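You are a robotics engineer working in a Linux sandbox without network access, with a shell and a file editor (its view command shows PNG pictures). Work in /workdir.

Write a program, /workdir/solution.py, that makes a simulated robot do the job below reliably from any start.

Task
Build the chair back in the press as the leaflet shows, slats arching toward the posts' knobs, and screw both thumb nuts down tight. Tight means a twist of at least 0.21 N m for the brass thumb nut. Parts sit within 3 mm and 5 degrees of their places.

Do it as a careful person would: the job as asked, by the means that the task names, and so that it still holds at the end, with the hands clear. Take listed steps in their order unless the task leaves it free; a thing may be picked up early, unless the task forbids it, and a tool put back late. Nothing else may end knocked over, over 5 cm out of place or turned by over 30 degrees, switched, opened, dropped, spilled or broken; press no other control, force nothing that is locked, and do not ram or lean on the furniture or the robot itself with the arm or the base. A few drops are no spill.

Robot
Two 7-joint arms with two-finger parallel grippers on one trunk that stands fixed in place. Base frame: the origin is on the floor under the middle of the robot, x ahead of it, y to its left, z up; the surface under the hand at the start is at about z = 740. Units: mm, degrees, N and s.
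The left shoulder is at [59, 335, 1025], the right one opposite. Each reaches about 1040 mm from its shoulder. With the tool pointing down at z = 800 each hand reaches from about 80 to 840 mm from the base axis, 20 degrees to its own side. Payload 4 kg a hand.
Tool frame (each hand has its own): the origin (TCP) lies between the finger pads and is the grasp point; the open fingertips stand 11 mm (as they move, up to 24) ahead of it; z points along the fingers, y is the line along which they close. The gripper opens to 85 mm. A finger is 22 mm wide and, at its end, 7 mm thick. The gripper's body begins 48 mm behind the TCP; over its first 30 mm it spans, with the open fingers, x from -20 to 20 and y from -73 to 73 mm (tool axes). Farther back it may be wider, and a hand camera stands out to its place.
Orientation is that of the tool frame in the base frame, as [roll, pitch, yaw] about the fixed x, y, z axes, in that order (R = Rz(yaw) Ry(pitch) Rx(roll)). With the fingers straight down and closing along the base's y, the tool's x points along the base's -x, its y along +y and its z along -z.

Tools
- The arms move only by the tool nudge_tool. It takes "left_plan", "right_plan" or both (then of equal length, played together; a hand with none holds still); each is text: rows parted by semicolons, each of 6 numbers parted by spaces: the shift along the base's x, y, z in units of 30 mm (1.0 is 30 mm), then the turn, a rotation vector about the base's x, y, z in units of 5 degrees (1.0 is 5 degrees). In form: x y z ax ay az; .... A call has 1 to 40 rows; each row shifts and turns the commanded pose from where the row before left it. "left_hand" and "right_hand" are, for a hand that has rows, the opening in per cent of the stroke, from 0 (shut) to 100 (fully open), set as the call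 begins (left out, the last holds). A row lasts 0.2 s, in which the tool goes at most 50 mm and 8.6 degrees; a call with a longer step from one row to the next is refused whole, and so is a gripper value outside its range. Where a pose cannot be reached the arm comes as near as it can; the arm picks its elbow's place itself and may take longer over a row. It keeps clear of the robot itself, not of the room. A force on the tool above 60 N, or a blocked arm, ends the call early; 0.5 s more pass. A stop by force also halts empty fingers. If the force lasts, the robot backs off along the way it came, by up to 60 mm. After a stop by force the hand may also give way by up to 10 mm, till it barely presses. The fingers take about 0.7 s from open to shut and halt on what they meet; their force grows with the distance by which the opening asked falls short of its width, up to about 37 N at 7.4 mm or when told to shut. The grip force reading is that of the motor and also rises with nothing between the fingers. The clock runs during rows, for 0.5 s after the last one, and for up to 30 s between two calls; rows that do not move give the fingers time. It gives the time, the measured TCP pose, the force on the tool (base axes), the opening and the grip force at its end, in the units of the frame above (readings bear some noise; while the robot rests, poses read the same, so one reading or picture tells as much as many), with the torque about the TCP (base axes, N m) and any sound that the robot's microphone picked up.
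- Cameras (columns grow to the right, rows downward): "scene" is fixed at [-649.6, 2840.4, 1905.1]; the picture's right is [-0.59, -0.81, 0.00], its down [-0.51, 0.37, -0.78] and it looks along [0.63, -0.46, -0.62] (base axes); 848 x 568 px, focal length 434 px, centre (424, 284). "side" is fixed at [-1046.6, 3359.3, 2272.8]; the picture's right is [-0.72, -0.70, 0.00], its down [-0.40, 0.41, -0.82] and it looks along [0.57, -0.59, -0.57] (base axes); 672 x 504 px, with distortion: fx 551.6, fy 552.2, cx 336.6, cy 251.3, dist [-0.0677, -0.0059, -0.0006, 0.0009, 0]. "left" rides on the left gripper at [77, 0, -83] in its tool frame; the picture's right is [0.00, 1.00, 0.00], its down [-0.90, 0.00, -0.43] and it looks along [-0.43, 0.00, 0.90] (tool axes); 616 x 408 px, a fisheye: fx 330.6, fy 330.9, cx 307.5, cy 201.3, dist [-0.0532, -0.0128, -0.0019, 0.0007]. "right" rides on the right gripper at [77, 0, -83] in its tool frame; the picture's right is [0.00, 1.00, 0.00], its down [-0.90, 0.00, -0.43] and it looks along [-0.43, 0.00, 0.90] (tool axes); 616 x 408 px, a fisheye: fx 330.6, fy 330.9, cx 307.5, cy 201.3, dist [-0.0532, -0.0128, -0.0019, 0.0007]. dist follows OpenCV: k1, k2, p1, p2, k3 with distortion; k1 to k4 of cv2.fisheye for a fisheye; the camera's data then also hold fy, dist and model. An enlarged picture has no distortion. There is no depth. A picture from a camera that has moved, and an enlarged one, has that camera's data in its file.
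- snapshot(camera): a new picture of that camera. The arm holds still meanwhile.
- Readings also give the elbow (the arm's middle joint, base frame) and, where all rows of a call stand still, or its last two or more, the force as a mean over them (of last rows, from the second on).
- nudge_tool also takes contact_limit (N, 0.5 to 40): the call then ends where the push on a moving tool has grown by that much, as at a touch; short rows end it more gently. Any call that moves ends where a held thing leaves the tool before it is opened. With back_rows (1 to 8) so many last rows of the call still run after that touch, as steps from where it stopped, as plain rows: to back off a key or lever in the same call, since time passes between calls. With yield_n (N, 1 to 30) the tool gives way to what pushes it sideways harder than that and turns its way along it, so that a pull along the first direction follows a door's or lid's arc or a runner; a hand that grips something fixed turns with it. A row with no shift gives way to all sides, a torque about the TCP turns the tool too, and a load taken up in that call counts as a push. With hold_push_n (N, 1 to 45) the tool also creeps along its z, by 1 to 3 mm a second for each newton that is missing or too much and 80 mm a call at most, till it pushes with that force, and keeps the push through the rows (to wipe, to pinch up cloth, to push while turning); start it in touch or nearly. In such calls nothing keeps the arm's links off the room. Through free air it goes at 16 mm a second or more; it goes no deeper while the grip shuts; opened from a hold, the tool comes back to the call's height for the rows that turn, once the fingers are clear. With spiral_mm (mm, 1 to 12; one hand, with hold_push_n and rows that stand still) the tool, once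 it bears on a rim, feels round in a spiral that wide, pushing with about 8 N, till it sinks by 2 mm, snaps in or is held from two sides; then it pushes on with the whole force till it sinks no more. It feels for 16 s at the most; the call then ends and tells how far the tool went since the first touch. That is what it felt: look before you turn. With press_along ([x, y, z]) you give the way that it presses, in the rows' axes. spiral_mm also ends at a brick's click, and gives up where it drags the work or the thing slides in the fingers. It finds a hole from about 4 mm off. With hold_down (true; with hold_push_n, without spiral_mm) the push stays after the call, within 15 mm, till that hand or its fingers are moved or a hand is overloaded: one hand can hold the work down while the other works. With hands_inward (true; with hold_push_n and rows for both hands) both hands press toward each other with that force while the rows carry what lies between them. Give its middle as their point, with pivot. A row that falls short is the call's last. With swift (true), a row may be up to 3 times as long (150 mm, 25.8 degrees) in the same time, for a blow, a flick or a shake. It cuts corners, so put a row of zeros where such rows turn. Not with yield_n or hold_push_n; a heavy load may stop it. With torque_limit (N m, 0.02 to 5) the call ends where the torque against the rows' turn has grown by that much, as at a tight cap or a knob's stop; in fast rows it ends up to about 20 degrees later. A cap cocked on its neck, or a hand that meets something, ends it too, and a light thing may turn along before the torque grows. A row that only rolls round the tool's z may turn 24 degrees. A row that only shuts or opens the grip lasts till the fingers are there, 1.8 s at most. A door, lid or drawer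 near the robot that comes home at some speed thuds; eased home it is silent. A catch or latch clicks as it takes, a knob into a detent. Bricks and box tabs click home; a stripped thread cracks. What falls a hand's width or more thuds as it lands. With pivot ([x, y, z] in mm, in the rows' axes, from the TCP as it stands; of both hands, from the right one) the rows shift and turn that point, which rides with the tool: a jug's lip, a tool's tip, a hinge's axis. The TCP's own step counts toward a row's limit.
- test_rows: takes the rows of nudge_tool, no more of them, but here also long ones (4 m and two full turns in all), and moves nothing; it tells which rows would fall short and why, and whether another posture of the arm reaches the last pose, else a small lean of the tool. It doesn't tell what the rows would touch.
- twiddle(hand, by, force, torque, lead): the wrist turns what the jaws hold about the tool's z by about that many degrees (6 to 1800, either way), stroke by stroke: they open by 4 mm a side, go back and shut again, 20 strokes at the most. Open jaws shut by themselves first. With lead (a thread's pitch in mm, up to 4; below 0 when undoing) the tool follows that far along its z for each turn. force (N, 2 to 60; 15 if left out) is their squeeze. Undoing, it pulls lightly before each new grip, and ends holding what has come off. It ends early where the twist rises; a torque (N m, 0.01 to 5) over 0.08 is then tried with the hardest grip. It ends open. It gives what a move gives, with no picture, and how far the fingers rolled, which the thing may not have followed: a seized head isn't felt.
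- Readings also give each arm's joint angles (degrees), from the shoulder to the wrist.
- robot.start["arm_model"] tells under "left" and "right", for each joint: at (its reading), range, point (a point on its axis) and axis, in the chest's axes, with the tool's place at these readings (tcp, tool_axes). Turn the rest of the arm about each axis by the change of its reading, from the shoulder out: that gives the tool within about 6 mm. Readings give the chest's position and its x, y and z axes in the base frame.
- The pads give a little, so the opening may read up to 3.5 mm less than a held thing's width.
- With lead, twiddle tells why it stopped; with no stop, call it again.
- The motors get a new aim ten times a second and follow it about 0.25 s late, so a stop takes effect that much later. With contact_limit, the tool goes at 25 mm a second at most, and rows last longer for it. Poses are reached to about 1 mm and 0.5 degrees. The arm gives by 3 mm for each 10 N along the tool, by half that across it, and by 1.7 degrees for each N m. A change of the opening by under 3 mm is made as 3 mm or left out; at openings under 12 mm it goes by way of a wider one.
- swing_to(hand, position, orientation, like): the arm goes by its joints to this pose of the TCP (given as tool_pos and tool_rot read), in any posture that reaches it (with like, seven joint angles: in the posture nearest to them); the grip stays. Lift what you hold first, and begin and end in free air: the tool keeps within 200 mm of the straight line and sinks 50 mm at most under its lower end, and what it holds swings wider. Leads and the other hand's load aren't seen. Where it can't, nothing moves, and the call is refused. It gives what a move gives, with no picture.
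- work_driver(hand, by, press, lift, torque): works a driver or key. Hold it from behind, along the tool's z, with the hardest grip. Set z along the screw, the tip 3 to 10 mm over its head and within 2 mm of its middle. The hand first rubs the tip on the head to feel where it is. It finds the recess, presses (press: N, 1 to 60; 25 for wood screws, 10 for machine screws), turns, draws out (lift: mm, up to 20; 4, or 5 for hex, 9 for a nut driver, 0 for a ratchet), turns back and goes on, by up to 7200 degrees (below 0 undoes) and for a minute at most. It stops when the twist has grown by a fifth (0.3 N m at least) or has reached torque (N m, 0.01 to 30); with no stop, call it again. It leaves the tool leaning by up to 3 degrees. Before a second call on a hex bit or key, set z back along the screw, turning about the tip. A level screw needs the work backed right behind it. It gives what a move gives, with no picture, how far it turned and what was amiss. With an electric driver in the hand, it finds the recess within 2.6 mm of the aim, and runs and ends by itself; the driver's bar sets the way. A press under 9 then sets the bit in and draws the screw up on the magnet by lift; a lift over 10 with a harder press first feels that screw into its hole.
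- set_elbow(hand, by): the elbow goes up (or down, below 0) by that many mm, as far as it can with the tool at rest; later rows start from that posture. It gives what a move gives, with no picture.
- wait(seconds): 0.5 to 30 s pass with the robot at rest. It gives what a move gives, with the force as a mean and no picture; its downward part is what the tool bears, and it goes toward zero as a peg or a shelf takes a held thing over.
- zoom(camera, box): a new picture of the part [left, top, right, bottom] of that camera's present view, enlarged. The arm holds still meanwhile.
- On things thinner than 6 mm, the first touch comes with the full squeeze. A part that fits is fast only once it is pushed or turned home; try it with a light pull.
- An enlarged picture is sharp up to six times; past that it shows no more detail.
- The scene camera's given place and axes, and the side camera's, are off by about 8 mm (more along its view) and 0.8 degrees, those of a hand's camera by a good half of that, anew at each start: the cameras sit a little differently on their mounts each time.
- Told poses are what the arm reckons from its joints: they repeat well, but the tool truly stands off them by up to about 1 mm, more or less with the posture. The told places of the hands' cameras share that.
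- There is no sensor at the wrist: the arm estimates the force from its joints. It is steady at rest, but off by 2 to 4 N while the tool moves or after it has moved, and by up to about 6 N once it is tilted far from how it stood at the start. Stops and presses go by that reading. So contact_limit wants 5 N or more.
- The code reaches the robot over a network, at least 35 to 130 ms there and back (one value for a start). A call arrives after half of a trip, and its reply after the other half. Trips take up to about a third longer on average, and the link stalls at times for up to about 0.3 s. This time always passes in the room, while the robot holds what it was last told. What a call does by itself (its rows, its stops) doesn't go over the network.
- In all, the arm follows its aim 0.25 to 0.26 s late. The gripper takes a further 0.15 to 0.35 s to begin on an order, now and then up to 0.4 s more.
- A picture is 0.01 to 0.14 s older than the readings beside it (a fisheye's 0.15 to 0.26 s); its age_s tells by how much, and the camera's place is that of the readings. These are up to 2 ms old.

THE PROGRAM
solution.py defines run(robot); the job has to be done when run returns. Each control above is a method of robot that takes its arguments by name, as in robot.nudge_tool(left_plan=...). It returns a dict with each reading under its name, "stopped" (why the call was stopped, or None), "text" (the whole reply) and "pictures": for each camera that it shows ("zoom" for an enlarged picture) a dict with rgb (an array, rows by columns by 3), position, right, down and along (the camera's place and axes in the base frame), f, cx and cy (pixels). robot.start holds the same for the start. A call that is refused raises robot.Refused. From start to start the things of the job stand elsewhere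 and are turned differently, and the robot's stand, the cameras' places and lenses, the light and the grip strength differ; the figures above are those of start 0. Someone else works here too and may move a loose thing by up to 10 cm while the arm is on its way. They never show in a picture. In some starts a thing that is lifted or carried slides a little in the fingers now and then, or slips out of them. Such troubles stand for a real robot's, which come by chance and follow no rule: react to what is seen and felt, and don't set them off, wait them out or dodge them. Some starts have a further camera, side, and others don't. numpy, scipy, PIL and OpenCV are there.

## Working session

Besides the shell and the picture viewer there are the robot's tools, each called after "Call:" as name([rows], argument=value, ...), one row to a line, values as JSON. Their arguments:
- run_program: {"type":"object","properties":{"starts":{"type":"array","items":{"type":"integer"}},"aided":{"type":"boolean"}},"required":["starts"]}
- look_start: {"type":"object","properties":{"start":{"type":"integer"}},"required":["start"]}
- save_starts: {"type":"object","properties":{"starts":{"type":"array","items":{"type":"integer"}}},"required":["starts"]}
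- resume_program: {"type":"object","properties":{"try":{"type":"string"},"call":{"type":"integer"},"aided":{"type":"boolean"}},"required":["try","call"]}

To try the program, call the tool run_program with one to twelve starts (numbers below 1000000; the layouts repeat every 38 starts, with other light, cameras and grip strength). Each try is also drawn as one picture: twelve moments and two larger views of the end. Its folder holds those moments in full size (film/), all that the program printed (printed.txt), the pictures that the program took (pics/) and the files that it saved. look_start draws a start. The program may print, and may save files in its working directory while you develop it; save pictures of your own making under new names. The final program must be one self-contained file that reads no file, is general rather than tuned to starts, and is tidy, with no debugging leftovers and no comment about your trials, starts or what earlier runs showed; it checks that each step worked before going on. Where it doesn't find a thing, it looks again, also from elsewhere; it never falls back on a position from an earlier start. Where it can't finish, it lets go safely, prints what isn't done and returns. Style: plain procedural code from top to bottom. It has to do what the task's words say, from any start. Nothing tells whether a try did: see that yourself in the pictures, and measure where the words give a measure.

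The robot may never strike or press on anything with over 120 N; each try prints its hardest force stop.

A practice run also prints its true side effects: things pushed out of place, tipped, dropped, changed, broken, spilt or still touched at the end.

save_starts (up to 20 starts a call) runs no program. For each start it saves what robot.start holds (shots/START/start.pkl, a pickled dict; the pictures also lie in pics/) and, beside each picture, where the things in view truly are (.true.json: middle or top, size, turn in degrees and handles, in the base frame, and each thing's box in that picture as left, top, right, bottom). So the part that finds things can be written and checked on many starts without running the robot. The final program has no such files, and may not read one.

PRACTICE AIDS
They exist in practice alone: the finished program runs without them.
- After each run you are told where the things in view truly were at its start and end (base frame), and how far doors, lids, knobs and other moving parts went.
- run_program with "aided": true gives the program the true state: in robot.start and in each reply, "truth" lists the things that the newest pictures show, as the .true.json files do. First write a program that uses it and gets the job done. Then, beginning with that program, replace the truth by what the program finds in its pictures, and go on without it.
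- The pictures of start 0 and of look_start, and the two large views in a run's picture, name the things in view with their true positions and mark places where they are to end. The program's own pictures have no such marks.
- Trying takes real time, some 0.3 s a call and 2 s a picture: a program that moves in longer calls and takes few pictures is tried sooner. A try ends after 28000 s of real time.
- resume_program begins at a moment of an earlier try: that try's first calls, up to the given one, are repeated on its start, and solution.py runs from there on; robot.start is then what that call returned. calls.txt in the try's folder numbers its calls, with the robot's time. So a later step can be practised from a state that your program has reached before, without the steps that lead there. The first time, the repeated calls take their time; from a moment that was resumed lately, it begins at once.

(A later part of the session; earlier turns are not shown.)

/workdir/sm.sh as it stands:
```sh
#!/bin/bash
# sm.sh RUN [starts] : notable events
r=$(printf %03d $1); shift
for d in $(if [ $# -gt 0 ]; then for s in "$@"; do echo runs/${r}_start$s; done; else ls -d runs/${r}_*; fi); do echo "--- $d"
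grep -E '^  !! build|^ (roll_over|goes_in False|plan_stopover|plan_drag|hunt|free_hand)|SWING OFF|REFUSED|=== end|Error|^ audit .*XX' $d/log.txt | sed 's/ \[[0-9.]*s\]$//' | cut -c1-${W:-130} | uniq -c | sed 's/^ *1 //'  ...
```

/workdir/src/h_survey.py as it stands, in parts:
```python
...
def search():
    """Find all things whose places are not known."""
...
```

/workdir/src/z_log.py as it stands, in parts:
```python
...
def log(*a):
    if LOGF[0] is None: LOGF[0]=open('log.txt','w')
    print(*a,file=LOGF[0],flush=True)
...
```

```bash
cd /workdir; ./sm.sh 48; grep -hoE "(sound|heard|micro)[^|]*" runs/048_*/log.txt | sort | uniq -c | sort -rn | head
```

```text
--- runs/048_start100
  !! build raised Trouble('could not get hold of the nut')
=== end clock 1255 real 1565
--- runs/048_start104
  !! build raised Trouble('the rung slipped out of the fingers')
 free_hand 
 hunt (547.8 409.6 817.3 y-84.2 t5.6)
=== end clock 1318 real 1626
--- runs/048_start105
=== end clock 1170 real 1473
--- runs/048_start106
      3    REFUSED swing_to it found no way there; nothing moved {'position': [56.0, -28.0, 1392.0], 'like': [6.0, -32.0, -38.0, 67.0, -27
      4   SWING OFF left [  6. -32. -38.  67. -27.  89.  90.] [ 16. -19. -27.  66. -25.  81.  72.]
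=== end clock 1285 real 1621
--- runs/048_start107
   REFUSED swing_to it found no way there; nothing moved {'position': [503.0, 68.0, 1045.0], 'like': [102.0, 55.0, 79.0, 93.0, 7.0
   REFUSED swing_to it found no way there; nothing moved {'position': [536.0, -101.0, 1008.0], 'like': [99.0, 60.0, 70.0, 80.0, 4.
  SWING OFF left [ 99.  60.  70.  80.   4.  46. -75.] [ 96.  66.  61.  66.   1.  39. -68.]
  SWING OFF left [102.  55.  79.  93.   7.  54. -81.] [ 96.  66.  61.  66.   1.  39. -68.]
   REFUSED swing_to it found no way there; nothing moved {'position': [521.0, -173.0, 982.0], 'like': [99.0, 62.0, 66.0, 73.0, 3.0
  SWING OFF left [ 99.  62.  66.  73.   3.  46. -72.] [ 96.  66.  61.  66.   1.  39. -68.]
   REFUSED swing_to it found no way there; nothing moved {'position': [517.0, -221.0, 982.0], 'like': [99.0, 63.0, 64.0, 71.0, 3.0
  SWING OFF left [ 99.  63.  64.  71.   3.  42. -70.] [ 96.  66.  61.  66.   1.  39. -68.]
   REFUSED swing_to it found no way there; nothing moved {'position': [528.0, -65.0, 999.0], 'like': [100.0, 62.0, 75.0, 82.0, -4.
  SWING OFF left [100.  62.  75.  82.  -4.  49. -79.] [ 96.  66.  61.  66.   1.  39. -68.]
   REFUSED swing_to it found no way there; nothing moved {'position': [514.0, -170.0, 1000.0], 'like': [100.0, 61.0, 67.0, 75.0, 4
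  SWING OFF left [100.  61.  67.  75.   4.  46. -71.] [ 96.  66.  61.  66.   1.  39. -68.]
   REFUSED swing_to it found no way there; nothing moved {'position': [510.0, -198.0, 972.0], 'like': [100.0, 63.0, 64.0, 74.0, 4.
  SWING OFF left [100.  63.  64.  74.   4.  43. -72.] [ 96.  66.  61.  66.   1.  39. -68.]
=== end clock 1225 real 1496
--- runs/048_start108
=== end clock 1251 real 1531
--- runs/048_start109
  !! build raised Trouble('could not get hold of the nut')
=== end clock 1289 real 1596
--- runs/048_start110
=== end clock 1323 real 1651
--- runs/048_start111
   REFUSED swing_to it found no way there; nothing moved {'position': [735.0, 8.0, 856.0], 'like': [21.0, 69.0, 25.0, 33.0, -54.0,
=== end clock 1247 real 1561
--- runs/048_start112
   REFUSED swing_to it found no way there; nothing moved {'position': [436.0, -164.0, 938.0], 'like': [3.0, 18.0, -40.0, 116.0, 42
 goes_in False
  !! build raised Trouble('the nut is not where it was')
=== end clock 1293 real 1658
--- runs/048_start113
  !! build raised Trouble('stopped (left hand): the held thing left the tool; the commanded pose is now the measured one')
 free_hand 
 hunt (473.1 81.5 754.0 y-89.9 t0.0)
  !! build raised Trouble('could not get hold of the post')
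 hunt (473.3 80.6 753.9 y-90.0 t0.2)
 hunt (513.9 -40.7 753.4 y-90.7 t179.3)
  !! build raised Trouble('could not get hold of the post')
 hunt (473.9 80.3 753.4 y-90.0 t0.3)
 hunt (514.6 -40.8 753.6 y-91.5 t179.3)
 plan_drag left (473.9 80.3 800.1 y-30.0 t180.0) [-19.8  19.8   0. ]
 hunt (456.7 97.9 754.0 y-89.9 t0.0)
=== end clock 1665 real 1975
--- runs/048_start114
=== end clock 1243 real 1556
```

```bash
cd /workdir; cat src/a_geom.py src/b_arm.py
```

```text
import itertools
from collections import namedtuple

import cv2
import numpy as np
from scipy.ndimage import gaussian_filter1d
from scipy.spatial import ConvexHull
from scipy.spatial.distance import cdist
from scipy.spatial.transform import Rotation

# ---------------------------------------------------------------- poses (4x4, mm and degrees)

UP = np.array([0.0, 0.0, 1.0])


def frame(at=(0, 0, 0), turn=(0, 0, 0)):
    pose = np.eye(4)
    pose[:3, :3] = Rotation.from_rotvec(np.radians(turn)).as_matrix()
    pose[:3, 3] = at
    return pose


def shift(x=0.0, y=0.0, z=0.0):
    return frame((x, y, z))


def turn(x=0.0, y=0.0, z=0.0):
    return frame(turn=(x, y, z))


def inv(pose):
    return np.linalg.inv(pose)


def apply(pose, points):
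    return np.asarray(points, float) @ pose[:3, :3].T + pose[:3, 3]


def nudged(pose, step):
    """The pose shifted by step[:3] and turned about its origin by step[3:], both in base axes."""
    out = turn(*step[3:]) @ pose
    out[:3, 3] = pose[:3, 3] + step[:3]
    return out


def gap(start, end):
    """The step that takes one pose to another."""
    spin = Rotation.from_matrix(end[:3, :3] @ start[:3, :3].T).as_rotvec(degrees=True)
    return np.r_[end[:3, 3] - start[:3, 3], spin]


def size(vector):
    return float(np.linalg.norm(vector))


def unit(vectors):
    vectors = np.asarray(vectors, float)
    return vectors / np.maximum(np.linalg.norm(vectors, axis=-1, keepdims=True), 1e-9)


def yaw_of(pose):
    return float(np.degrees(np.arctan2(pose[1, 0], pose[0, 0])))


def tilt_of(pose):
    return float(np.degrees(np.arccos(np.clip(pose[2, 2], -1, 1))))


def aim(at, heading, pitch):
    """A tool pose whose fingers point `pitch` off straight down toward `heading`, camera on top."""
    return frame(at) @ turn(z=heading) @ turn(y=-pitch) @ turn(x=180)


# ---------------------------------------------------------------- shapes of the parts


def box(x0, x1, y0, y1, z0, z1):
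    return np.array(list(itertools.product((x0, x1), (y0, y1), (z0, z1))), float)


def ring(radius, z, x=0.0, y=0.0, sides=24):
    angle = np.arange(sides) * 2 * np.pi / sides
    return np.c_[x + radius * np.cos(angle), y + radius * np.sin(angle), np.full(sides, z)]


def lathe(profile, x=0.0, y=0.0, sides=24):
    return np.vstack([ring(radius, z, x, y, sides) for radius, z in profile])


def rectangle(half_x, half_y, z, x=0.0, y=0.0):
    return np.array([[x + a * half_x, y + b * half_y, z] for a, b in ((1, 1), (-1, 1), (-1, -1), (1, -1))])


def shape(solids, marks=(), spacing=2.0):
    """A part made of convex solids (point sets) and marks (closed lines, seen where they run counterclockwise).

    Its edges are kept as sample points, each with the edge's direction and the normals of the two
    faces that meet there."""
    planes, edges = [], []
    for points in solids:
        hull = ConvexHull(points)
        planes.append(np.unique(hull.equations.round(6), axis=0))
        for face, (corners, neighbours) in enumerate(zip(hull.simplices, hull.neighbors)):
            for k, other in enumerate(neighbours):
                one, two = hull.equations[face, :3], hull.equations[other, :3]
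                if other > face and one @ two < 0.99995:
                    edges.append((points[corners[k - 1]], points[corners[k - 2]], one, two, one @ two < 0.88))
    for line in marks:
        normal = unit(np.cross(line[1] - line[0], line[2] - line[1]))
        edges += [(a, b, normal, normal, True) for a, b in zip(line, np.roll(line, 1, axis=0))]
    rows = []
    for a, b, one, two, sharp in edges:
        length = size(b - a)
        count = int(np.clip(round(length / spacing), 1, 12 + length / spacing / 3))
        rows += [np.r_[a + (b - a) * (k + 0.5) / count, (b - a) / length, one, two, sharp] for k in range(count)]
    rows = np.array(rows)

    def solid_at(points):
        return np.any([(points @ each[:, :3].T + each[:, 3]).max(axis=1) < 0 for each in planes], axis=0)

    points, one, two = rows[:, :3], 0.3 * rows[:, 6:9], 0.3 * rows[:, 9:12]
    if len(solids) > 1:
        seam = (solid_at(points + one - two) | solid_at(points - one + two)) & ~solid_at(points + one + two)
        rows = rows[~(seam & (np.abs((one * two).sum(axis=1)) < 0.04))]
    return {"solids": solids, "planes": planes, "points": rows[:, :3], "along": rows[:, 3:6],
            "one": rows[:, 6:9], "two": rows[:, 9:12], "sharp": rows[:, 12] > 0}


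def joined(things, radius=np.inf):
    """Several parts (shape, pose) as one, with only those edges that lie within a radius of its origin."""
    out = {key: np.vstack([part[key] @ pose[:3, :3].T for part, pose in things]) for key in ("along", "one", "two")}
    out["points"] = np.vstack([apply(pose, part["points"]) for part, pose in things])
    out["sharp"] = np.hstack([part["sharp"] for part, _ in things])
    out = {key: rows[np.linalg.norm(out["points"], axis=1) < radius] for key, rows in out.items()}
    return dict(out, planes=[planes @ inv(pose) for part, pose in things for planes in part["planes"]])
# ---------------------------------------------------------------- the robot and its arms

HANDS = ("right", "left")
OTHER = {"left": "right", "right": "left"}
SIDE = {"left": 1, "right": -1}
UPPER_ARM, FOREARM, WRIST = 420.8, 314.4, 309.5
PARKED = {"left": np.array([-35.0, -20, 0, 95, 0, 80, 0]), "right": np.array([0.0, -25, 0, 90, 0, 85, 0])}
NOW = {}      # the robot and its latest readings
AIM = {}      # the pose that each tool was last told to take
NOTHING = np.zeros((0, 4))
LOAD = {"left": NOTHING, "right": NOTHING}      # balls round what a hand holds, in its frame
CHANCE = np.random.default_rng(0)


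class Trouble(Exception):
    """A step did not work out."""


def call(control, **arguments):
    reply = getattr(NOW["robot"], control)(**arguments)
    NOW.update(reply)
    return reply


def tool(hand):
    pose = shift(*NOW[hand + "_tool_pos"])
    pose[:3, :3] = Rotation.from_euler("xyz", NOW[hand + "_tool_rot"], degrees=True).as_matrix()
    return pose


def joints(hand):
    return np.array(NOW[hand + "_joint angles"], float)


def opening(hand):
    return NOW[hand + "_gripper_width"]


def chain(hand, angles):
    """For each posture, a point on each joint's axis, the axes, and the tool's pose."""
    model, angles = NOW["arm_model"][hand], np.atleast_2d(angles)
    spin = np.tile(np.array(NOW["chest axes"], float).T, (len(angles), 1, 1))
    place = np.tile(np.array(NOW["chest position"], float), (len(angles), 1))
    points, axes = np.zeros((2, len(angles), 7, 3))
    for k, (point, axis) in enumerate(zip(np.array(model["point"]), unit(model["axis"]))):
        points[:, k], axes[:, k] = spin @ point + place, spin @ axis
        spin = spin @ Rotation.from_rotvec(np.radians(angles[:, k:k + 1] - model["at"][k]) * axis).as_matrix()
        place = points[:, k] - spin @ point
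    poses = np.tile(np.eye(4), (len(angles), 1, 1))
    poses[:, :3, :3] = spin @ Rotation.from_matrix(np.array(model["tool_axes"]).T).as_matrix()
    poses[:, :3, 3] = spin @ np.array(model["tcp"]) + place
    return points, axes, poses


def jacobian(points, axes, poses):
    """Tool speeds for each joint's speed: shifts in units of 300 mm, turns in radians."""
    return np.concatenate([np.cross(axes, poses[:, None, :3, 3] - points) / 300, axes], axis=2).transpose(0, 2, 1)


def settle(hand, angles, pose, rounds=3):
    """Bring the tool from nearby postures to the pose by the least change; also tells which got there."""
    for _ in range(rounds):
        points, axes, poses = chain(hand, angles)
        error = np.c_[(pose[:3, 3] - poses[:, :3, 3]) / 300,
                      Rotation.from_matrix(pose[:3, :3] @ poses[:, :3, :3].transpose(0, 2, 1)).as_rotvec()]
        speeds = jacobian(points, axes, poses)
        back = speeds.transpose(0, 2, 1)
        angles = angles + np.degrees(back @ np.linalg.solve(speeds @ back + 1e-5 * np.eye(6), error[..., None]))[..., 0]
    return angles, np.linalg.norm(error, axis=1) < 0.004


def shoulder_of(hand):
    return np.array(NOW["arm_model"][hand]["point"][1]) @ NOW["chest axes"] + NOW["chest position"]


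def stretch(hand, poses):
    """How far the wrist would be from the shoulder."""
    return np.linalg.norm(poses[..., :3, 3] - WRIST * poses[..., :3, 2] - shoulder_of(hand), axis=-1)


def postures(hand, pose):
    """Postures all round the elbow's circle that put the tool at the pose."""
    _, axes, rest = chain(hand, np.zeros(7))
    shoulder, wrist = shoulder_of(hand), pose[:3, 3] - WRIST * pose[:3, 2]
    span, line = size(wrist - shoulder), unit(wrist - shoulder)
    if not 250 < span < UPPER_ARM + FOREARM - 3:
        return np.zeros((0, 7))
    along = (UPPER_ARM ** 2 - FOREARM ** 2 + span ** 2) / (2 * span)
    aside = unit(np.cross(line, UP))
    swivel = np.radians(np.arange(-96, 97, 12))[:, None]
    elbow = along * line + np.sqrt(UPPER_ARM ** 2 - along ** 2) * (
        np.cos(swivel) * np.cross(aside, line) + np.sin(swivel) * aside)
    upper, fore = unit(elbow), unit(wrist - shoulder - elbow)
    hinge = unit(np.cross(upper, fore))
    first = Rotation.from_matrix(np.stack([np.cross(hinge, upper), hinge, upper], axis=2))
    second = Rotation.from_matrix(np.stack([np.cross(hinge, fore), hinge, fore], axis=2))
    last = second.inv() * Rotation.from_matrix(pose[:3, :3] @ rest[0, :3, :3].T)
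    bend = np.degrees(np.arccos((upper * fore).sum(axis=1)))
    ways = [[angles, angles * (1, -1, 1) + (180, 0, 180)]
            for angles in (part.as_euler("ZYZ", degrees=True) for part in (first, last))]
    angles = np.vstack([np.c_[a, bend, b] for a in ways[0] for b in ways[1]])
    angles, there = settle(hand, (angles * np.round(axes[0].sum(axis=1)) + 180) % 360 - 180, pose, 5)
    return angles[there & (slack(hand, angles) > 0)]


def limits(hand):
    """The ranges that the joints are kept in; the wrist is never bent backward."""
    low, high = np.array(NOW["arm_model"][hand]["range"]).T
    return (np.maximum(low + 6, (-130, -32, -130, 0, -130, 2, -180)),
            np.minimum(high - 6, (130, 120, 130, 180, 130, 120, 180)))


def slack(hand, angles):
    """How many degrees the nearest joint is from where it should stop."""
    low, high = limits(hand)
    return np.minimum(angles - low, high - angles).min(axis=-1)


def strain(hand, angles):
    """A cost that grows near the joints' stops and where the arm is nimble in too few ways."""
    nimble = np.linalg.svd(jacobian(*chain(hand, angles)), compute_uv=False)[:, -1]
    return (np.maximum(0, 1 - slack(hand, angles) / 20) ** 2 * 3 + np.maximum(0, 1 - nimble / 0.3) ** 2 * 5)


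def between(start, end, length, angle):
    """Poses from after the start to the end, no farther apart than the length and the angle."""
    step = gap(start, end)
    count = int(max(1, np.ceil(size(step[:3]) / length), np.ceil(size(step[3:]) / angle)))
    return [nudged(start, step * (k + 1) / count) for k in range(count)]


# ---------------------------------------------------------------- keeping clear of things


def fingertip(width):
    """How far the fingertips stand ahead of the grasp point."""
    return np.sqrt(57.5 ** 2 - (width / 2 - 5.7) ** 2) - 33.0


def hand_balls(width):
    """Balls (x, y, z, radius) that cover the gripper and the wrist, in the tool's frame."""
    tip, half = fingertip(width), width / 2
    finger = [(x, half + 4, tip - z, 4) for x in (-7.5, 0, 7.5) for z in (3.5, 11, 19)]
    finger += [(x, half + out, tip - z, r) for x in (-5, 5) for out, z, r in ((7, 29, 7), (13, 42, 12), (22, 52, 13))]
    finger += [(0, 30 + half / 2, -58, 17), (0, 50 + half / 5, -75, 17), (0, 18, -68, 22)]
    finger += [(-42, 10, -92, 18), (-42, 10, -110, 18), (55, 22, -152, 30)]
    body = [(0, 0, -110, 44), (80, 0, -98, 27)]
    body += [(0, 0, z, 52) for z in (-170, -215, -260)]
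    return np.array(finger + [(x, -y, z, r) for x, y, z, r in finger] + body)


def carried(poses, balls):
    return np.einsum("nij,kj->nki", poses[:, :3, :3], balls[:, :3]) + poses[:, None, :3, 3]


def arm_balls(hand, angles, width, load):
    """The centres, for each posture, and the radii of balls that cover an arm with its load."""
    points, _, poses = chain(hand, angles)
    share = np.linspace(0, 1, 7)[None, 1:, None]
    links = [points[:, a, None] + share * (points[:, b, None] - points[:, a, None]) for a, b in ((1, 3), (3, 5))]
    balls = np.vstack([hand_balls(width), load])
    radii = np.r_[62, 62, 62, 62, 66, 82, 62, 58, 58, 58, 58, 66, balls[:, 3]]
    return np.concatenate(links + [carried(poses, balls)], axis=1), radii


def room_for(centres, radii, blocks):
    """For each set of balls, the least distance to any of the blocks (pose, half sizes)."""
    least = np.full(len(centres), 60.0)
    low, high = centres.min(axis=0) - radii[:, None] - 60, centres.max(axis=0) + radii[:, None] + 60
    for pose, half in blocks:
        extent = np.abs(pose[:3, :3]) @ half
        near = ((high > pose[:3, 3] - extent) & (low < pose[:3, 3] + extent)).all(axis=1)
        if near.any():
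            out = np.abs((centres[:, near] - pose[:3, 3]) @ pose[:3, :3]) - half
            distance = np.linalg.norm(np.maximum(out, 0), axis=2) + np.minimum(out.max(axis=2), 0)
            least = np.minimum(least, (distance - radii[near]).min(axis=1))
    return least


def apart(hand, angles, width, load, others):
    """For each posture, the least distance to the other arm in any of its postures."""
    centres, radii = arm_balls(hand, angles, width, load)
    big = (radii > 16) | (np.arange(len(radii)) >= len(radii) - len(load))
    least = np.full(len(centres), 200.0)
    for posture in others:
        theirs, their_radii = arm_balls(OTHER[hand], posture, opening(OTHER[hand]), LOAD[OTHER[hand]])
        distance = (cdist(centres[:, big].reshape(-1, 3), theirs[0]) - their_radii).min(axis=1)
        least = np.minimum(least, (distance.reshape(len(centres), -1) - radii[big]).min(axis=1) - 55)
    return least


def room(hand, angles, width, load, blocks, others=None):
    """For each posture, the least distance to the blocks, to the arm's own upper part and to the other arm.

    The other arm is taken as it stands, unless postures are given for it."""
    centres, radii = arm_balls(hand, angles, width, load)
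    big = np.flatnonzero((radii > 16) | (np.arange(len(radii)) >= len(radii) - len(load)))[10:]
    own = np.linalg.norm(centres[:, big, None] - centres[:, None, :4], axis=3) - radii[big, None]
    return np.min([room_for(centres, radii, blocks), own.min(axis=(1, 2)) - 55,
                   apart(hand, angles, width, load, [joints(OTHER[hand])] if others is None else others)], axis=0)


def tracks_along(hand, angles, path, width, blocks):
    """For those postures from which the tool can follow the path: how the joints would go, and the strain."""
    tracks, cost = angles[:, None], np.zeros(len(angles))
    for pose in [path[0]] + [pose for a, b in zip(path, path[1:]) for pose in between(a, b, 35, 8)]:
        if len(tracks):
            angles, there = settle(hand, tracks[:, -1], pose)
            keep = there & (slack(hand, angles) > 0)
            keep &= room(hand, angles, width, NOTHING, blocks, [PARKED[OTHER[hand]]]) > 0
            cost = np.maximum(cost, strain(hand, angles))[keep]
            tracks = np.concatenate([tracks, angles[:, None]], axis=1)[keep]
    return tracks, cost


def can_follow(hand, path, width, blocks):
    return len(tracks_along(hand, joints(hand)[None], [tool(hand)] + path, width, blocks)[0]) > 0


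def best_track(hand, path, width, blocks):
    """The cost of the best way for the joints to take the tool along a path, and their postures on it."""
    tracks, cost = tracks_along(hand, postures(hand, path[0]), path, width, blocks)
    if not len(tracks):
        return np.inf, None
    first = tracks[:, 0]
    centres, radii = arm_balls(hand, first, width, NOTHING)
    cost = cost + np.maximum(0, 1 - room_for(centres[:, :12], radii[:12], blocks) / 60) ** 2 * 2
    cost = cost + np.abs(first - joints(hand)).max(axis=1) / 120 + ((first[:, 0::2] / 130) ** 2).sum(axis=1) / 2
    return cost.min(), tracks[np.argmin(cost)]


def effort(start, end):
    """How long and how wide a swing between postures is."""
    change = np.abs(np.asarray(end) - start)
    return change.max(axis=-1) + 0.4 * change[..., :4].sum(axis=-1)


def free_share(starts, targets, free):
    """For each swing between postures, the share of it that can be gone through free postures."""
    counts = np.ceil(np.abs(targets - starts).max(axis=1) / 1.6).clip(1)
    done, going = np.zeros(len(starts)), np.ones(len(starts), bool)
    while going.any():
        shares = np.minimum(1, (done[going, None] + np.arange(1, 13)) / counts[going, None])
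        angles = starts[going, None] + shares[..., None] * (targets - starts)[going, None]
        steps = free(angles.reshape(-1, 7)).reshape(-1, 12).cumprod(axis=1).sum(axis=1)
        done[going] += steps
        going[going] = (steps == 12) & (done < counts)[going]
    return np.minimum(1, done / counts)


def shortened(way, free):
    """The cost and the postures of the shortest way that goes through some of a way's postures."""
    first, second = np.triu_indices(len(way), 1)
    clear = (second == first + 1) | (free_share(way[first], way[second], free) == 1)
    best = [(0.0, [])] + [(np.inf, [])] * (len(way) - 1)
    for a, b in zip(first[clear], second[clear]):
        best[b] = min(best[b], (best[a][0] + effort(way[a], way[b]) + 20, best[a][1] + [b]))
    return best[-1][0], list(way[best[-1][1]])


def route(hand, goal, blocks, straight):
    """Postures through which the arm can swing to the goal without touching anything, or None.

    Trees of free swings are grown from both ends until they meet."""
    ends, width = np.array([joints(hand), goal]), opening(hand)
    swept = LOAD[hand][:, 3] + 0.12 * np.linalg.norm(LOAD[hand][:, :3], axis=1)      # a long load swings wide

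    def spare(angles):
        poses = chain(hand, angles)[2]
        return np.c_[room(hand, angles, width, LOAD[hand], blocks), room_for(carried(poses, LOAD[hand]), swept, blocks),
                     -100 * poses[:, 2, 2] + 22]

    def free(angles):
        wanted = (tight + 1.5 * np.abs(angles[:, None] - ends).max(axis=2)[..., None]).min(axis=1)
        return (spare(angles) >= np.minimum(22, wanted)).all(axis=1)

    def grow(tree, targets):
        tips = np.array([branch[-1] for branch in tree])
        nearest = effort(tips[:, None], targets).argmin(axis=0)
        shares = free_share(tips[nearest], targets, free)
        stops = tips[nearest] + (np.where(shares < 1, 0.7 * shares, 1)[:, None] * (targets - tips[nearest]))
        new = [tree[k] + [stop] for k, stop in zip(nearest, stops)]
        tree += [branch for branch in new if effort(*branch[-2:]) > 8]
        return new, shares == 1

    tight = spare(ends) - 2
    if straight and free_share(ends[:1], ends[1:], free)[0] == 1:
        return [goal]
    line, trees = np.linspace(*ends, 5), [[[end]] for end in ends]
    raised = [settle(hand, angles[None], shift(x=-back, z=up) @ pose, 5)[0][0]
              for angles, pose in zip(line, chain(hand, line)[2])
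              for up, back in ((70, 0), (140, 40), (220, 100), (60, 120))]
    for count in range(30):
        near = np.vstack([raised, line, (line + PARKED[hand]) / 2])
        targets = np.clip(CHANCE.normal(near, min(45, 4 * (count - straight) ** 2 + 1)), *limits(hand))
        mine = grow(trees[count % 2], targets)[0]
        theirs, met = grow(trees[1 - count % 2], np.array([branch[-1] for branch in mine]))
        ways = [np.array(a + b[-2::-1])[::1 - count % 2 * 2] for a, b, there in zip(mine, theirs, met) if there]
        if ways:
            ways = sorted(ways, key=lambda way: effort(way[:-1], way[1:]).sum())[:4]
            return min((shortened(way, free) for way in ways), key=lambda result: result[0])[1]
    return None


# ---------------------------------------------------------------- moving


def swing(hand, goal):
    """Go by the joints, in pieces short enough for the tool to keep near a straight line; tells if it got there."""
    def by_halves():
        return swing(hand, (start + goal) / 2) and swing(hand, goal)

    start = joints(hand)
    track = chain(hand, np.linspace(start, goal, 21))[2]
    places = track[:, :3, 3]
    if (np.linalg.norm(places - np.linspace(places[0], places[-1], 21), axis=1).max() > 150
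            or places[:, 2].min() < places[[0, -1], 2].min() - 35):
        return by_halves()
    try:
        call("swing_to", hand=hand, position=places[-1].tolist(), like=goal.tolist(),
             orientation=Rotation.from_matrix(track[-1, :3, :3]).as_euler("xyz", degrees=True).tolist())
    except NOW["robot"].Refused:
        return np.abs(goal - start).max() > 25 and by_halves()
    AIM[hand] = tool(hand) if NOW["stopped"] else track[-1]
    if NOW["stopped"]:
        raise Trouble(NOW["stopped"])
    elbows = chain(hand, [joints(hand), goal])[0][:, 3]
    return size(elbows[1] - elbows[0]) < 50 and np.abs(joints(hand) - goal)[3:].max() < 12


def travel(hand, goal, blocks):
    """Swing to a posture; tells whether a way there was found."""
    for attempt in range(5):
        if np.abs(goal - joints(hand)).max() < 0.5:
            return True
        stops = route(hand, goal, blocks, attempt == 0)
        if stops is None:
            break
        if all(swing(hand, stop) for stop in stops):
            return not move(hand, [], rest=1)
    return False


def move(hand, poses, speed=150, width=None, rest=0, **options):
    """Take the tool along straight lines through the poses; tells whether it was stopped on the way."""
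    steps = [AIM[hand]]
    for pose in poses:
        steps += between(steps[-1], pose, speed * 0.2, 8.5)
    steps += steps[-1:] * rest
    if width is not None:
        options[hand + "_hand"] = float(np.clip(width / 0.85, 0, 100))
    for first in range(0, len(steps) - 1, 40):
        piece = steps[first:first + 41]
        rows = [gap(a, b) / (30, 30, 30, 5, 5, 5) for a, b in zip(piece, piece[1:])]
        call("nudge_tool", **{hand + "_plan": ";".join(" ".join(f"{v:.5f}" for v in row) for row in rows)}, **options)
        AIM[hand] = piece[-1]
        if NOW["stopped"]:
            AIM[hand] = tool(hand)
            return True
    return False


def grip(hand, width):
    move(hand, [], width=width, rest=1)


def move_exactly(hand, pose, span):
    """Take the tool to a pose, and make up for what it falls short by at the far end of a span."""
    move(hand, [pose], 80, rest=1)
    for _ in range(2):
        short = gap(tool(hand), pose)
        if size(short[:3]) + np.radians(size(short[3:])) * span > 0.7:
            move(hand, [nudged(AIM[hand], 0.8 * short)], rest=1)
```

```bash
cd /workdir; sed -n '112,132p;184,202p;328,343p' runs/047_start93/log.txt | cut -c1-230
```

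```text
 search  [0.0s]
 sits washer 0 False [-139.2  -23.7 -215.5   12.3   89.4  -12.1] [0.0s]
 choose_grasp washer 0 none [0.0s]
 choose_grasp washer 0 none [0.0s]
 choose_grasp washer 0 right cost 5.1 w24/40/40 pick (474.6 -312.5 772.2 y-7.0 t33.2) place (598.2 -260.1 990.1 y-75.1 t60.0) [6.7s]
 route right 2 [0.2s]
   #506 741s swing r [473.3, -316.6, 1090.1] [-172.5, -0.5, -0.5] F [0.9, -0.2, -2.3] T [0.02, 0.07, -0.07] w 40.8 J [-5, 13, -1, 83, -7, 83, 4]  
   #507 743s swing r [504.3, -336.9, 830.6] [-162.8, 28.7, -7.0] F [0.9, -2.5, -0.1] T [0.31, 0.12, -0.02] w 40.8 J [-11, 52, 0, 74, -14, 82, 5]  
   #508 744s nudge r [504.1, -336.7, 830.6] [-162.9, 28.7, -6.9] F [1.1, -2.5, 0.0] T [0.31, 0.13, -0.01] w 40.8 J [-11, 52, 0, 74, -14, 82, 5]  
 go right [6.8s]
   #509 745s nudge r [504.2, -336.7, 830.7] [-162.9, 28.6, -6.9] F [0.9, -2.6, -0.2] T [0.33, 0.13, -0.03] w 40.8 J [-11, 52, 0, 74, -14, 82, 5] {'right_hand': 47.06} 
  fit43 still_there washer 0 r sure 0.76 ev 43 moved [ 4.1 -3.3  0.  -0.  -0.   1.3] -> (468.5 -307.3 752.0 y-14.2 t90.0) true washer d[ 2.5 -1.3  1. ] y-105.0 t90 [0.0s]
   #511 746s nudge r [498.4, -330.2, 809.6] [-162.8, 28.7, -5.6] F [0.3, -1.7, -1.3] T [0.35, 0.0, -0.09] w 40.8 J [-10, 54, 0, 76, -14, 80, 6]  
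   #512 747s nudge r [497.7, -331.2, 809.9] [-162.8, 28.7, -5.6] F [-0.3, -3.0, -1.4] T [0.45, -0.06, -0.19] w 40.8 J [-11, 53, 0, 76, -14, 79, 6]  
   #513 748s nudge r [498.7, -330.8, 809.7] [-162.6, 29.1, -6.0] F [-0.4, -1.0, -0.9] T [0.21, -0.07, -0.02] w 40.8 J [-11, 54, 0, 75, -14, 80, 6]  
   #514 751s nudge r [479.4, -315.6, 771.3] [-162.5, 29.2, -6.0] F [-0.4, -2.6, -1.4] T [0.43, -0.06, -0.09] w 40.8 J [-10, 55, -1, 81, -15, 73, 7] {'contact_limit': 10} 
   #515 752s nudge r [479.3, -315.5, 771.6] [-162.5, 29.2, -5.9] F [1.4, -0.5, -0.3] T [0.12, 0.14, 0.09] w 0.0 J [-10, 55, -1, 81, -15, 73, 7] {'right_hand': 0.0} STOP stopped in row 1 (right hand): the held thing left the tool; 
   #516 754s nudge r [479.3, -315.5, 771.6] [-162.5, 29.2, -5.9] F [1.3, -0.5, -0.2] T [0.13, 0.12, 0.09] w 40.0 J [-10, 55, -1, 81, -15, 73, 7] {'right_hand': 47.06} 
   #517 755s nudge r [509.3, -340.1, 830.1] [-162.5, 29.2, -6.0] F [-0.7, -1.9, -2.6] T [0.34, 0.04, -0.07] w 40.0 J [-11, 53, 0, 72, -14, 84, 6]  
  !! take raised Trouble('could not get hold of the washer')
  !! build raised Trouble('could not get hold of the washer')
 search  [33.3s]
 sits washer 0 False [-207.5   17.7 -226.    -0.    -0.   -90. ] [0.0s]
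 choose_grasp washer 0 none [0.0s]
 choose_grasp washer 0 none [0.0s]
 choose_grasp washer 0 right cost 4.2 w24/40/40 pick (396.1 -262.7 766.7 y-15.1 t0.0) place (603.6 -280.3 1003.2 y-30.1 t0.0) [3.1s]
 route right 1 [0.0s]
   #550 794s swing r [395.9, -262.9, 836.3] [-180.0, 0.2, -15.2] F [0.6, -1.0, -1.3] T [0.11, 0.15, 0.01] w 85.2 J [-7, 26, -24, 122, 18, 35, -45]  
   #551 795s nudge r [395.9, -263.0, 836.5] [-180.0, 0.2, -15.2] F [0.5, -1.1, -1.5] T [0.11, 0.13, 0.0] w 85.2 J [-7, 26, -24, 122, 18, 35, -45]  
 go right [4.2s]
   #552 797s nudge r [395.9, -263.0, 836.5] [-180.0, 0.2, -15.2] F [0.5, -1.0, -1.4] T [0.1, 0.14, 0.0] w 40.0 J [-7, 26, -24, 122, 18, 35, -45] {'right_hand': 47.06} 
  fit64 still_there washer 0 r sure 0.58 ev 32 moved [-0.2 -1.1  0.   0.   0.  -0.8] -> (395.9 -263.8 741.5 y-91.0 t0.0) true washer d[0.9 0.2 0.5] y-109.0 t0 [0.0s]
   #554 798s nudge r [395.7, -263.5, 809.8] [-180.0, 0.2, -15.7] F [1.9, -0.2, 0.2] T [-0.02, 0.22, -0.08] w 40.0 J [-4, 29, -21, 123, 20, 29, -47]  
   #555 799s nudge r [395.7, -263.6, 809.9] [-180.0, 0.1, -16.2] F [1.6, 0.4, 0.4] T [-0.15, 0.19, -0.02] w 40.0 J [-4, 29, -21, 123, 20, 29, -48]  
   #556 802s nudge r [395.8, -264.1, 765.0] [-180.0, 0.2, -16.2] F [0.6, -0.2, -0.4] T [-0.01, -0.03, 0.03] w 40.0 J [0, 36, -15, 125, 24, 21, -51] {'contact_limit': 10} 
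   #557 803s nudge r [395.8, -264.0, 765.2] [179.8, -0.3, -16.2] F [1.6, -0.8, -1.1] T [0.12, 0.1, 0.05] w 0.0 J [0, 35, -14, 126, 25, 20, -52] {'right_hand': 0.0} 
   #558 804s nudge r [395.7, -264.0, 765.1] [179.8, -0.3, -16.2] F [1.7, -0.9, -1.1] T [0.13, 0.11, 0.04] w 40.0 J [0, 35, -14, 126, 25, 20, -52] {'right_hand': 47.06} 
   #559 806s nudge r [395.4, -264.0, 835.7] [-180.0, -0.1, -16.2] F [1.0, -1.0, -1.0] T [0.09, 0.14, -0.16] w 40.0 J [-7, 26, -24, 122, 19, 34, -46]  
  !! take raised Trouble('could not get hold of the washer')
  !! build raised Trouble('could not get hold of the washer')
 search  [26.9s]
 sits washer 0 False [-255.8   70.5 -226.     0.     0.   -89.3] [0.0s]
 choose_grasp washer 0 none [0.0s]
 choose_grasp washer 0 none [0.0s]
 choose_grasp washer 0 right cost 4.0 w24/40/40 pick (348.3 -209.8 767.0 y0.6 t10.0) place (603.6 -280.7 1003.5 y-90.1 t10.0) [2.4s]
 route right 1 [0.0s]
   #636 895s swing r [360.6, -209.4, 836.5] [179.8, 10.1, 0.6] F [0.6, 0.4, -0.6] T [-0.04, 0.09, -0.12] w 84.8 J [-12, 35, -44, 116, 26, 49, -46]  
   #637 895s nudge r [360.7, -209.4, 836.4] [179.8, 10.2, 0.5] F [0.5, 0.2, -0.4] T [-0.03, 0.08, -0.12] w 84.8 J [-12, 35, -44, 116, 26, 49, -46]  
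 go right [2.8s]
   #638 897s nudge r [360.7, -209.3, 836.4] [179.8, 10.2, 0.5] F [0.5, 0.3, -0.5] T [-0.03, 0.09, -0.13] w 39.6 J [-12, 35, -44, 116, 26, 49, -46] {'right_hand': 47.06} 
  fit109 still_there washer 0 r sure 0.53 ev 27 moved [ 0.3 -0.6  0.   0.   0.  -0.5] -> (348.1 -210.4 741.5 y-89.9 t0.0) true washer d[0.1 0.6 0.5] y-109.0 t0 [0.0s]
   #640 898s nudge r [356.4, -210.6, 809.5] [-179.7, 10.0, 0.0] F [1.0, 1.0, -0.2] T [-0.15, 0.04, -0.01] w 39.6 J [-10, 38, -41, 118, 28, 44, -49]  
   #641 901s nudge r [347.6, -210.5, 765.3] [-179.8, 10.0, 0.0] F [-0.2, -0.7, -1.5] T [0.1, -0.04, -0.02] w 39.6 J [-6, 42, -36, 121, 34, 36, -54] {'contact_limit': 10} 
   #642 902s nudge r [347.8, -210.9, 765.6] [-179.7, 10.0, 0.0] F [-0.3, -0.6, -1.5] T [0.05, -0.03, -0.01] w 22.3 J [-6, 42, -36, 121, 34, 36, -54] {'right_hand': 0.0} 
   #643 904s nudge r [347.9, -210.1, 816.0] [179.9, 10.0, 0.1] F [1.1, -0.3, -2.2] T [-0.05, 0.21, -0.15] w 22.3 J [-10, 36, -42, 119, 27, 44, -49]  
 take  [9.0s]
```

```bash
cd /workdir; grep -nE "^ (examine|hunt|take|put|free_hand|plan_drag|look_over)|!!|===" runs/048_start113/log.txt | head -40 | cut -c1-140
```

```text
31:=== 0 built, at call 20 clock 14 real 28 missing ['rack', 'bar', 'post 0', 'post 1', 'rest', 'saddle 0', 'saddle 1', 'nut 0', 'nut 1']
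85: look_over (455.4 89.8 754.0 y-90.2 t0.0) up [ 0. -0.  1.] true post d[-0.6 -0.2  0. ] y-90.0 t0 [19.4s]
111: look_over (512.8 -41.0 754.0 y-90.5 t180.0) up [-0.  0. -1.] true post d[-0.2 -1.   0. ] y-90.0 t180 [26.4s]
134: take  [19.4s]
137:  !! go raised Trouble('stopped (left hand): the held thing left the tool; the commanded pose is now the measured one')
138:  !! put raised Trouble('stopped (left hand): the held thing left the tool; the commanded pose is now the measured one')
139:  !! build raised Trouble('stopped (left hand): the held thing left the tool; the commanded pose is now the measured one')
140:  !! put_back raised Trouble('the post slipped out of the fingers')
143: free_hand  [1.9s]
144:=== 0 built, at call 70 clock 96 real 143 missing ['post 0']
265: examine (473.1 81.5 754.0 y-89.9 t0.0) [21.6s]
266: hunt (473.1 81.5 754.0 y-89.9 t0.0) [76.9s]
291: look_over (473.1 81.5 754.0 y-89.9 t0.0) up [0. 0. 1.] true post d[0.1 0.5 0. ] y-90.0 t0 [14.0s]
313:  !! take raised Trouble('could not get hold of the post')
314:  !! build raised Trouble('could not get hold of the post')
315:=== 0 built, at call 117 clock 181 real 254 missing ['bar', 'post 0', 'post 1']
334: hunt (473.3 80.6 753.9 y-90.0 t0.2) [9.8s]
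347: hunt (513.9 -40.7 753.4 y-90.7 t179.3) [7.5s]
372: look_over (473.3 80.6 753.9 y-90.0 t0.2) up [-0.  0.  1.] true post d[ 0.3 -0.4 -0.1] y-90.0 t0 [15.8s]
397: look_over (513.9 -40.7 753.4 y-90.7 t179.3) up [ 0. -0. -1.] true post d[-0.1 -0.7 -0.6] y-91.0 t180 [14.4s]
421:  !! take raised Trouble('could not get hold of the post')
422:  !! build raised Trouble('could not get hold of the post')
423:=== 0 built, at call 163 clock 253 real 333 missing ['bar', 'post 0', 'post 1']
451: hunt (473.9 80.3 753.4 y-90.0 t0.3) [11.9s]
465: hunt (514.6 -40.8 753.6 y-91.5 t179.3) [7.8s]
491: look_over (473.9 80.3 753.4 y-90.0 t0.3) up [-0.  0.  1.] true post d[ 0.9 -0.7 -0.6] y-90.0 t0 [12.5s]
518: look_over (514.6 -40.8 753.6 y-91.5 t179.3) up [ 0. -0. -1.] true post d[ 0.6 -0.8 -0.4] y-91.0 t180 [15.5s]
522: plan_drag left (473.9 80.3 800.1 y-30.0 t180.0) [-19.8  19.8   0. ] [0.2s]
536:=== 0 built, at call 215 clock 339 real 421 missing ['post 0']
651: examine (456.7 97.9 754.0 y-89.9 t0.0) [10.5s]
652: hunt (456.7 97.9 754.0 y-89.9 t0.0) [69.5s]
677: look_over (456.7 97.9 754.0 y-89.9 t0.0) up [0. 0. 1.] true post d[-0.3 -0.1  0. ] y-90.0 t0 [15.6s]
699: take  [22.3s]
726: put  [44.0s]
727:=== 1 built, at call 283 clock 438 real 575 missing []
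761: take  [17.6s]
793: put  [54.4s]
794:=== 2 built, at call 312 clock 500 real 664 missing []
822: take  [12.6s]
850: put  [41.2s]
```

```bash
cd /workdir; sed -n '292,313p;398,421p' runs/048_start113/log.txt | cut -c1-230 | grep -v route
```

```text
 search  [90.9s]
 sits post 0 False [-229.7   78.7  -28.     0.     0.     0.2] [0.0s]
 sits post 1 False [-190.   -43.9  -28.    -0.9 -180.    -0. ] [0.0s]
 choose_grasp post 0 left cost 10.0 w28/38/44 pick (473.0 133.6 770.8 y90.1 t10.0) place (702.9 54.9 798.8 y89.9 t10.0) [1.8s]
 choose_grasp post 1 none [0.0s]
   #105 167s swing l [473.5, 146.4, 840.0] [-179.9, 10.3, 90.3] F [-1.5, -0.4, 0.3] T [0.0, -0.25, 0.09] w 85.2 J [16, 32, -1, 106, -14, 39, -96]  
   #106 168s nudge l [473.1, 146.1, 840.2] [-179.9, 10.2, 90.2] F [-1.5, -0.4, 0.3] T [0.0, -0.24, 0.09] w 85.2 J [16, 32, -1, 106, -14, 39, -96]  
 go left [3.6s]
   #107 171s swing r [389.5, -230.4, 989.7] [-174.0, -7.2, -15.9] F [0.7, 0.3, -1.6] T [-0.05, 0.08, -0.02] w 85.2 J [6, 2, -9, 115, -1, 52, -30]  
   #108 172s nudge r [389.7, -230.5, 990.2] [-174.0, -7.2, -15.9] F [0.7, 0.2, -1.7] T [-0.04, 0.07, -0.03] w 85.2 J [6, 2, -9, 115, -1, 52, -30]  
 look_at right True cost 0.1 [2.7s]
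   #109 173s nudge l [473.1, 146.1, 840.2] [-179.9, 10.2, 90.2] F [-1.0, -0.5, 1.7] T [0.07, -0.19, 0.08] w 38.1 J [16, 32, -1, 106, -14, 39, -96] {'left_hand': 44.71} 
  fit176 still_there post 0 r sure 0.53 ev 132 moved [ 1.   0.   0.   0.   0.  -0.1] -> (474.2 81.5 754.0 y-90.0 t0.0) true post d[1.2 0.5 0. ] y-90.0 t0 [0.1s]
  fit177 still_there post 0 ll sure 0.83 ev 185 moved [-1.3  0.3  0.   0.   0.   0.1] -> (472.9 81.8 754.0 y-89.9 t0.0) true post d[-0.1  0.8  0. ] y-90.0 t0 [0.2s]
   #113 175s nudge l [472.6, 141.9, 814.6] [-179.9, 10.2, 90.2] F [-0.5, 1.5, 0.6] T [-0.28, 0.07, 0.1] w 38.1 J [16, 35, -1, 107, -15, 35, -95]  
   #114 176s nudge l [472.6, 141.8, 814.9] [179.8, 9.8, 90.1] F [-1.4, -0.1, 2.4] T [-0.06, -0.05, 0.09] w 38.1 J [17, 35, -1, 107, -15, 35, -96]  
   #115 179s nudge l [473.3, 134.6, 782.7] [179.7, 9.8, 90.1] F [-2.1, -1.3, 1.1] T [-0.05, -0.22, -0.28] w 38.1 J [17, 39, -1, 108, -16, 30, -95] {'contact_limit': 10} STOP stopped in row 9 (left hand): the force on the tool chan
   #116 180s nudge l [472.7, 135.7, 782.6] [179.8, 9.8, 90.1] F [-1.9, -1.5, 0.1] T [0.09, -0.24, -0.26] w 38.1 J [17, 39, -1, 108, -16, 30, -95] {'left_hand': 44.71} 
   #117 181s nudge l [472.4, 147.3, 851.3] [179.7, 9.8, 90.1] F [-1.1, -0.2, -0.7] T [-0.09, -0.29, 0.18] w 38.1 J [17, 30, 0, 106, -14, 40, -96]  
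  !! take raised Trouble('could not get hold of the post')
 search  [57.2s]
 sits post 0 False [-229.6   77.8  -28.1   -0.1   -0.1    0. ] [0.0s]
 sits post 1 False [-189.   -43.6  -28.6    1.2  179.3   -0.1] [0.0s]
 choose_grasp post 0 right cost 7.5 w28/38/44 pick (473.2 88.5 770.4 y90.0 t19.9) place (702.8 10.7 798.5 y89.9 t20.0) [1.3s]
 choose_grasp post 1 none [0.0s]
   #150 236s swing l [298.4, 495.4, 1220.7] [-180.0, -24.8, 34.9] F [0.8, 0.8, 1.4] T [-0.02, 0.43, 0.06] w 85.2 J [-33, -19, 1, 95, 0, 80, 0]  
   #151 237s nudge l [298.4, 495.3, 1221.6] [-180.0, -24.8, 34.9] F [-0.4, 1.1, 1.3] T [-0.04, 0.36, -0.01] w 85.2 J [-33, -19, 0, 94, 0, 80, 0]  
   #152 241s swing r [473.3, 64.5, 835.8] [179.9, -19.7, 90.0] F [1.3, 1.1, 0.1] T [-0.26, 0.05, 0.03] w 85.2 J [23, 42, -18, 91, -6, 35, 58]  
   #153 242s nudge r [473.5, 64.4, 836.3] [179.9, -19.8, 90.1] F [1.1, 1.1, 0.1] T [-0.27, 0.03, 0.01] w 85.2 J [23, 42, -18, 91, -6, 35, 58]  
 go right [8.8s]
   #154 244s swing l [395.0, 375.6, 969.0] [166.2, 5.9, 57.2] F [-0.2, 0.1, -0.1] T [0.09, 0.18, 0.13] w 85.2 J [-12, 6, 9, 117, -19, 54, -24]  
   #155 245s nudge l [395.0, 376.0, 969.4] [166.1, 5.8, 57.2] F [-0.1, 0.1, 0.0] T [0.1, 0.2, 0.14] w 85.2 J [-12, 6, 9, 117, -19, 54, -24]  
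 look_at left True cost 0.0 [2.6s]
   #156 247s nudge r [472.7, 65.1, 836.1] [179.9, -19.8, 90.0] F [0.5, 0.3, 0.0] T [-0.06, -0.01, 0.01] w 38.1 J [23, 42, -18, 91, -6, 35, 58] {'right_hand': 44.71} 
  fit215 still_there post 0 l sure 0.82 ev 108 moved [-0.   0.6  0.   0.   0.   0.1] -> (473.3 81.2 753.9 y-89.9 t0.2) true post d[ 0.3  0.2 -0.1] y-90.0 t0 [0.1s]
  fit216 still_there post 0 rr sure 0.79 ev 144 moved [-0.3  0.9  0.   0.   0.  -0.2] -> (473.0 82.1 753.9 y-90.0 t0.2) true post d[-0.   1.1 -0.1] y-90.0 t0 [0.1s]
   #160 248s nudge r [472.7, 74.9, 812.5] [179.9, -19.8, 90.1] F [0.2, 0.1, -1.0] T [0.06, 0.04, 0.15] w 38.1 J [25, 45, -18, 91, -5, 32, 57]  
   #161 251s nudge r [473.6, 86.3, 782.0] [179.8, -19.8, 90.0] F [0.5, -1.4, -1.6] T [0.25, 0.05, 0.09] w 38.1 J [26, 49, -17, 90, -5, 29, 57] {'contact_limit': 10} STOP stopped in row 10 (right hand): the force on the tool change
   #162 252s nudge r [472.9, 85.2, 782.0] [179.9, -19.8, 90.0] F [-0.3, -0.2, -1.1] T [0.02, -0.1, 0.06] w 38.1 J [26, 49, -17, 91, -5, 29, 57] {'right_hand': 44.71} 
   #163 253s nudge r [472.4, 61.8, 848.1] [179.9, -19.8, 90.1] F [1.2, 1.1, 1.2] T [-0.3, 0.13, 0.14] w 38.1 J [22, 41, -19, 91, -5, 36, 57]  
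  !! take raised Trouble('could not get hold of the post')
```

```bash
cd /workdir; cat > tq.py <<'EOF'
import re,sys,glob
for d in sorted(glob.glob('runs/%03d_*'%int(sys.argv[1]))):
    L=open(d+'/log.txt').read().split('\n'); out=[]
    for i,l in enumerate(L):
        if l.startswith(' stroke True True'):
            rows=[x for x in L[i-12:i]]
            T=[float(re.search(r' T \[[^,]*, [^,]*, ([^\]]*)\]',x).group(1)) for x in rows if ' T [' in x]
            W=[float(re.search(r' w ([0-9.]*)',x).group(1)) for x in rows if ' T [' in x]
            out.append('T %s  W %.1f-%.1f'%(' '.join('%.2f'%t for t in T),min(W[:-2]),max(W[:-2])))
    print(d); print('\n'.join('   '+o for o in out))
EOF
python3 tq.py 48 | head -50
```

```text
runs/048_start100
   T -0.06 0.41 0.37 0.26 0.18 0.03 0.47 0.22 0.15 0.12 -0.14 -0.09  W 31.2-32.0
   T 0.06 0.02 0.41 0.46 0.47 0.20 0.17 0.06 0.38 0.31 0.05 -0.01  W 30.8-32.0
   T -0.13 0.47 0.33 0.38 0.08 0.11 0.47 0.54 0.26 0.23 0.04 -0.09  W 31.2-32.0
runs/048_start104
   T 0.08 0.09 0.06 -0.19 0.11 0.05 0.06 -0.04 -0.20 0.07 -0.24 -0.13  W 30.8-32.0
   T 0.01 0.34 0.20 0.41 0.21 0.12 0.30 -0.04 0.11 0.08 0.08 -0.07  W 31.3-32.0
   T 0.14 -0.14 0.00 -0.18 0.03 0.03 -0.08 0.03 -0.21 0.08 -0.06 0.00  W 30.8-32.0
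runs/048_start105
   T 0.05 0.45 0.52 0.46 0.29 0.02 0.42 0.58 0.47 0.31 0.08 0.11  W 30.8-32.0
   T 0.00 0.14 0.37 0.55 0.45 0.30 0.06 0.30 0.58 0.46 0.02 0.12  W 30.8-32.0
   T -0.01 0.55 0.59 0.46 0.31 0.17 0.51 0.57 0.43 0.30 0.06 0.01  W 30.8-32.0
runs/048_start106
   T -0.04 0.18 0.06 0.02 -0.01 0.25 0.15 0.09 -0.02 -0.04 -0.08 -0.08  W 30.8-31.9
   T 0.33 0.36 0.52 0.51 0.36 0.56 0.50 0.38 0.10 0.62 0.28 0.05  W 31.2-31.9
   T -0.08 0.26 0.15 0.18 0.07 0.36 0.31 0.23 0.08 0.03 -0.01 -0.07  W 31.2-31.9
runs/048_start107
   T -0.03 -0.09 0.32 0.28 0.13 0.15 -0.10 0.34 0.36 0.21 -0.08 -0.10  W 31.2-32.0
   T 0.03 -0.08 0.35 0.22 0.08 0.01 -0.04 0.38 0.33 0.10 -0.14 -0.12  W 31.2-32.0
   T -0.08 -0.09 0.46 0.23 0.19 0.09 -0.12 0.31 0.45 0.16 -0.14 -0.14  W 30.8-32.0
runs/048_start108
   T -0.08 0.20 0.26 0.36 0.47 0.45 0.28 0.11 0.02 0.02 -0.02 -0.16  W 30.8-31.9
   T 0.25 0.44 0.60 0.69 0.68 0.53 0.39 0.42 0.26 0.59 0.25 0.25  W 30.8-31.9
   T -0.06 0.18 0.21 0.03 -0.02 0.29 0.24 0.06 0.00 0.02 0.00 -0.08  W 31.1-31.9
runs/048_start109
   T 0.10 0.46 0.49 0.41 0.27 0.08 0.57 0.44 0.39 0.17 -0.02 0.20  W 30.8-32.0
   T -0.06 0.20 0.01 0.57 0.35 0.57 0.62 0.49 0.30 0.13 0.23 -0.07  W 30.8-32.0
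   T -0.24 0.43 0.61 0.52 0.46 0.13 0.46 0.46 0.34 0.20 0.03 -0.14  W 30.8-32.0
runs/048_start110
   T -0.08 0.35 0.26 0.07 0.01 0.05 0.19 0.22 0.02 -0.09 -0.32 -0.01  W 30.7-31.9
   T -0.17 0.39 0.47 0.52 0.56 0.51 0.26 0.29 0.00 0.42 0.17 -0.15  W 30.7-31.9
   T -0.21 0.33 0.10 0.15 -0.16 0.05 0.48 0.07 0.04 -0.14 -0.20 -0.01  W 30.7-31.9
runs/048_start111
   T -0.34 0.24 0.33 0.23 0.09 -0.08 -0.03 0.15 0.26 0.01 -0.12 0.01  W 30.8-32.0
   T 0.09 0.27 0.22 0.09 -0.05 -0.21 0.14 0.17 0.20 0.04 -0.16 0.07  W 31.2-32.0
   T 0.01 -0.20 0.02 0.25 0.40 0.08 0.01 -0.10 0.32 0.23 -0.19 -0.17  W 30.8-32.0
runs/048_start112
   T 0.16 0.09 0.48 0.21 0.49 0.22 0.25 0.54 0.45 0.38 -0.10 -0.04  W 31.3-32.0
   T -0.02 0.18 0.09 0.10 0.10 0.35 0.32 0.26 0.21 0.12 0.04 -0.07  W 30.9-32.0
   T 0.24 0.29 0.34 0.36 0.11 0.12 0.07 0.36 0.59 0.34 0.03 0.11  W 30.9-32.0
runs/048_start113
   T 0.02 0.48 0.47 0.11 0.10 0.06 0.42 0.31 0.19 0.00 -0.14 -0.04  W 30.7-31.9
   T 0.30 0.48 0.30 0.15 0.55 0.66 0.56 0.49 0.33 0.39 0.43 0.29  W 30.7-31.9
   T 0.09 0.47 0.25 0.25 -0.09 0.13 0.49 0.27 0.16 0.06 -0.05 0.04  W 30.7-31.9
runs/048_start114
   T 0.22 0.47 0.35 0.17 0.06 -0.02 0.48 0.40 0.34 0.21 0.07 0.14  W 31.3-32.0
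   T 0.10 -0.02 0.30 0.59 0.26 0.42 0.13 0.21 0.35 0.39 0.06 0.11  W 30.8-32.0
   T 0.19 0.61 0.41 0.43 0.23 0.00 0.57 0.49 0.35 0.23 0.09 0.06  W 31.3-32.0
```

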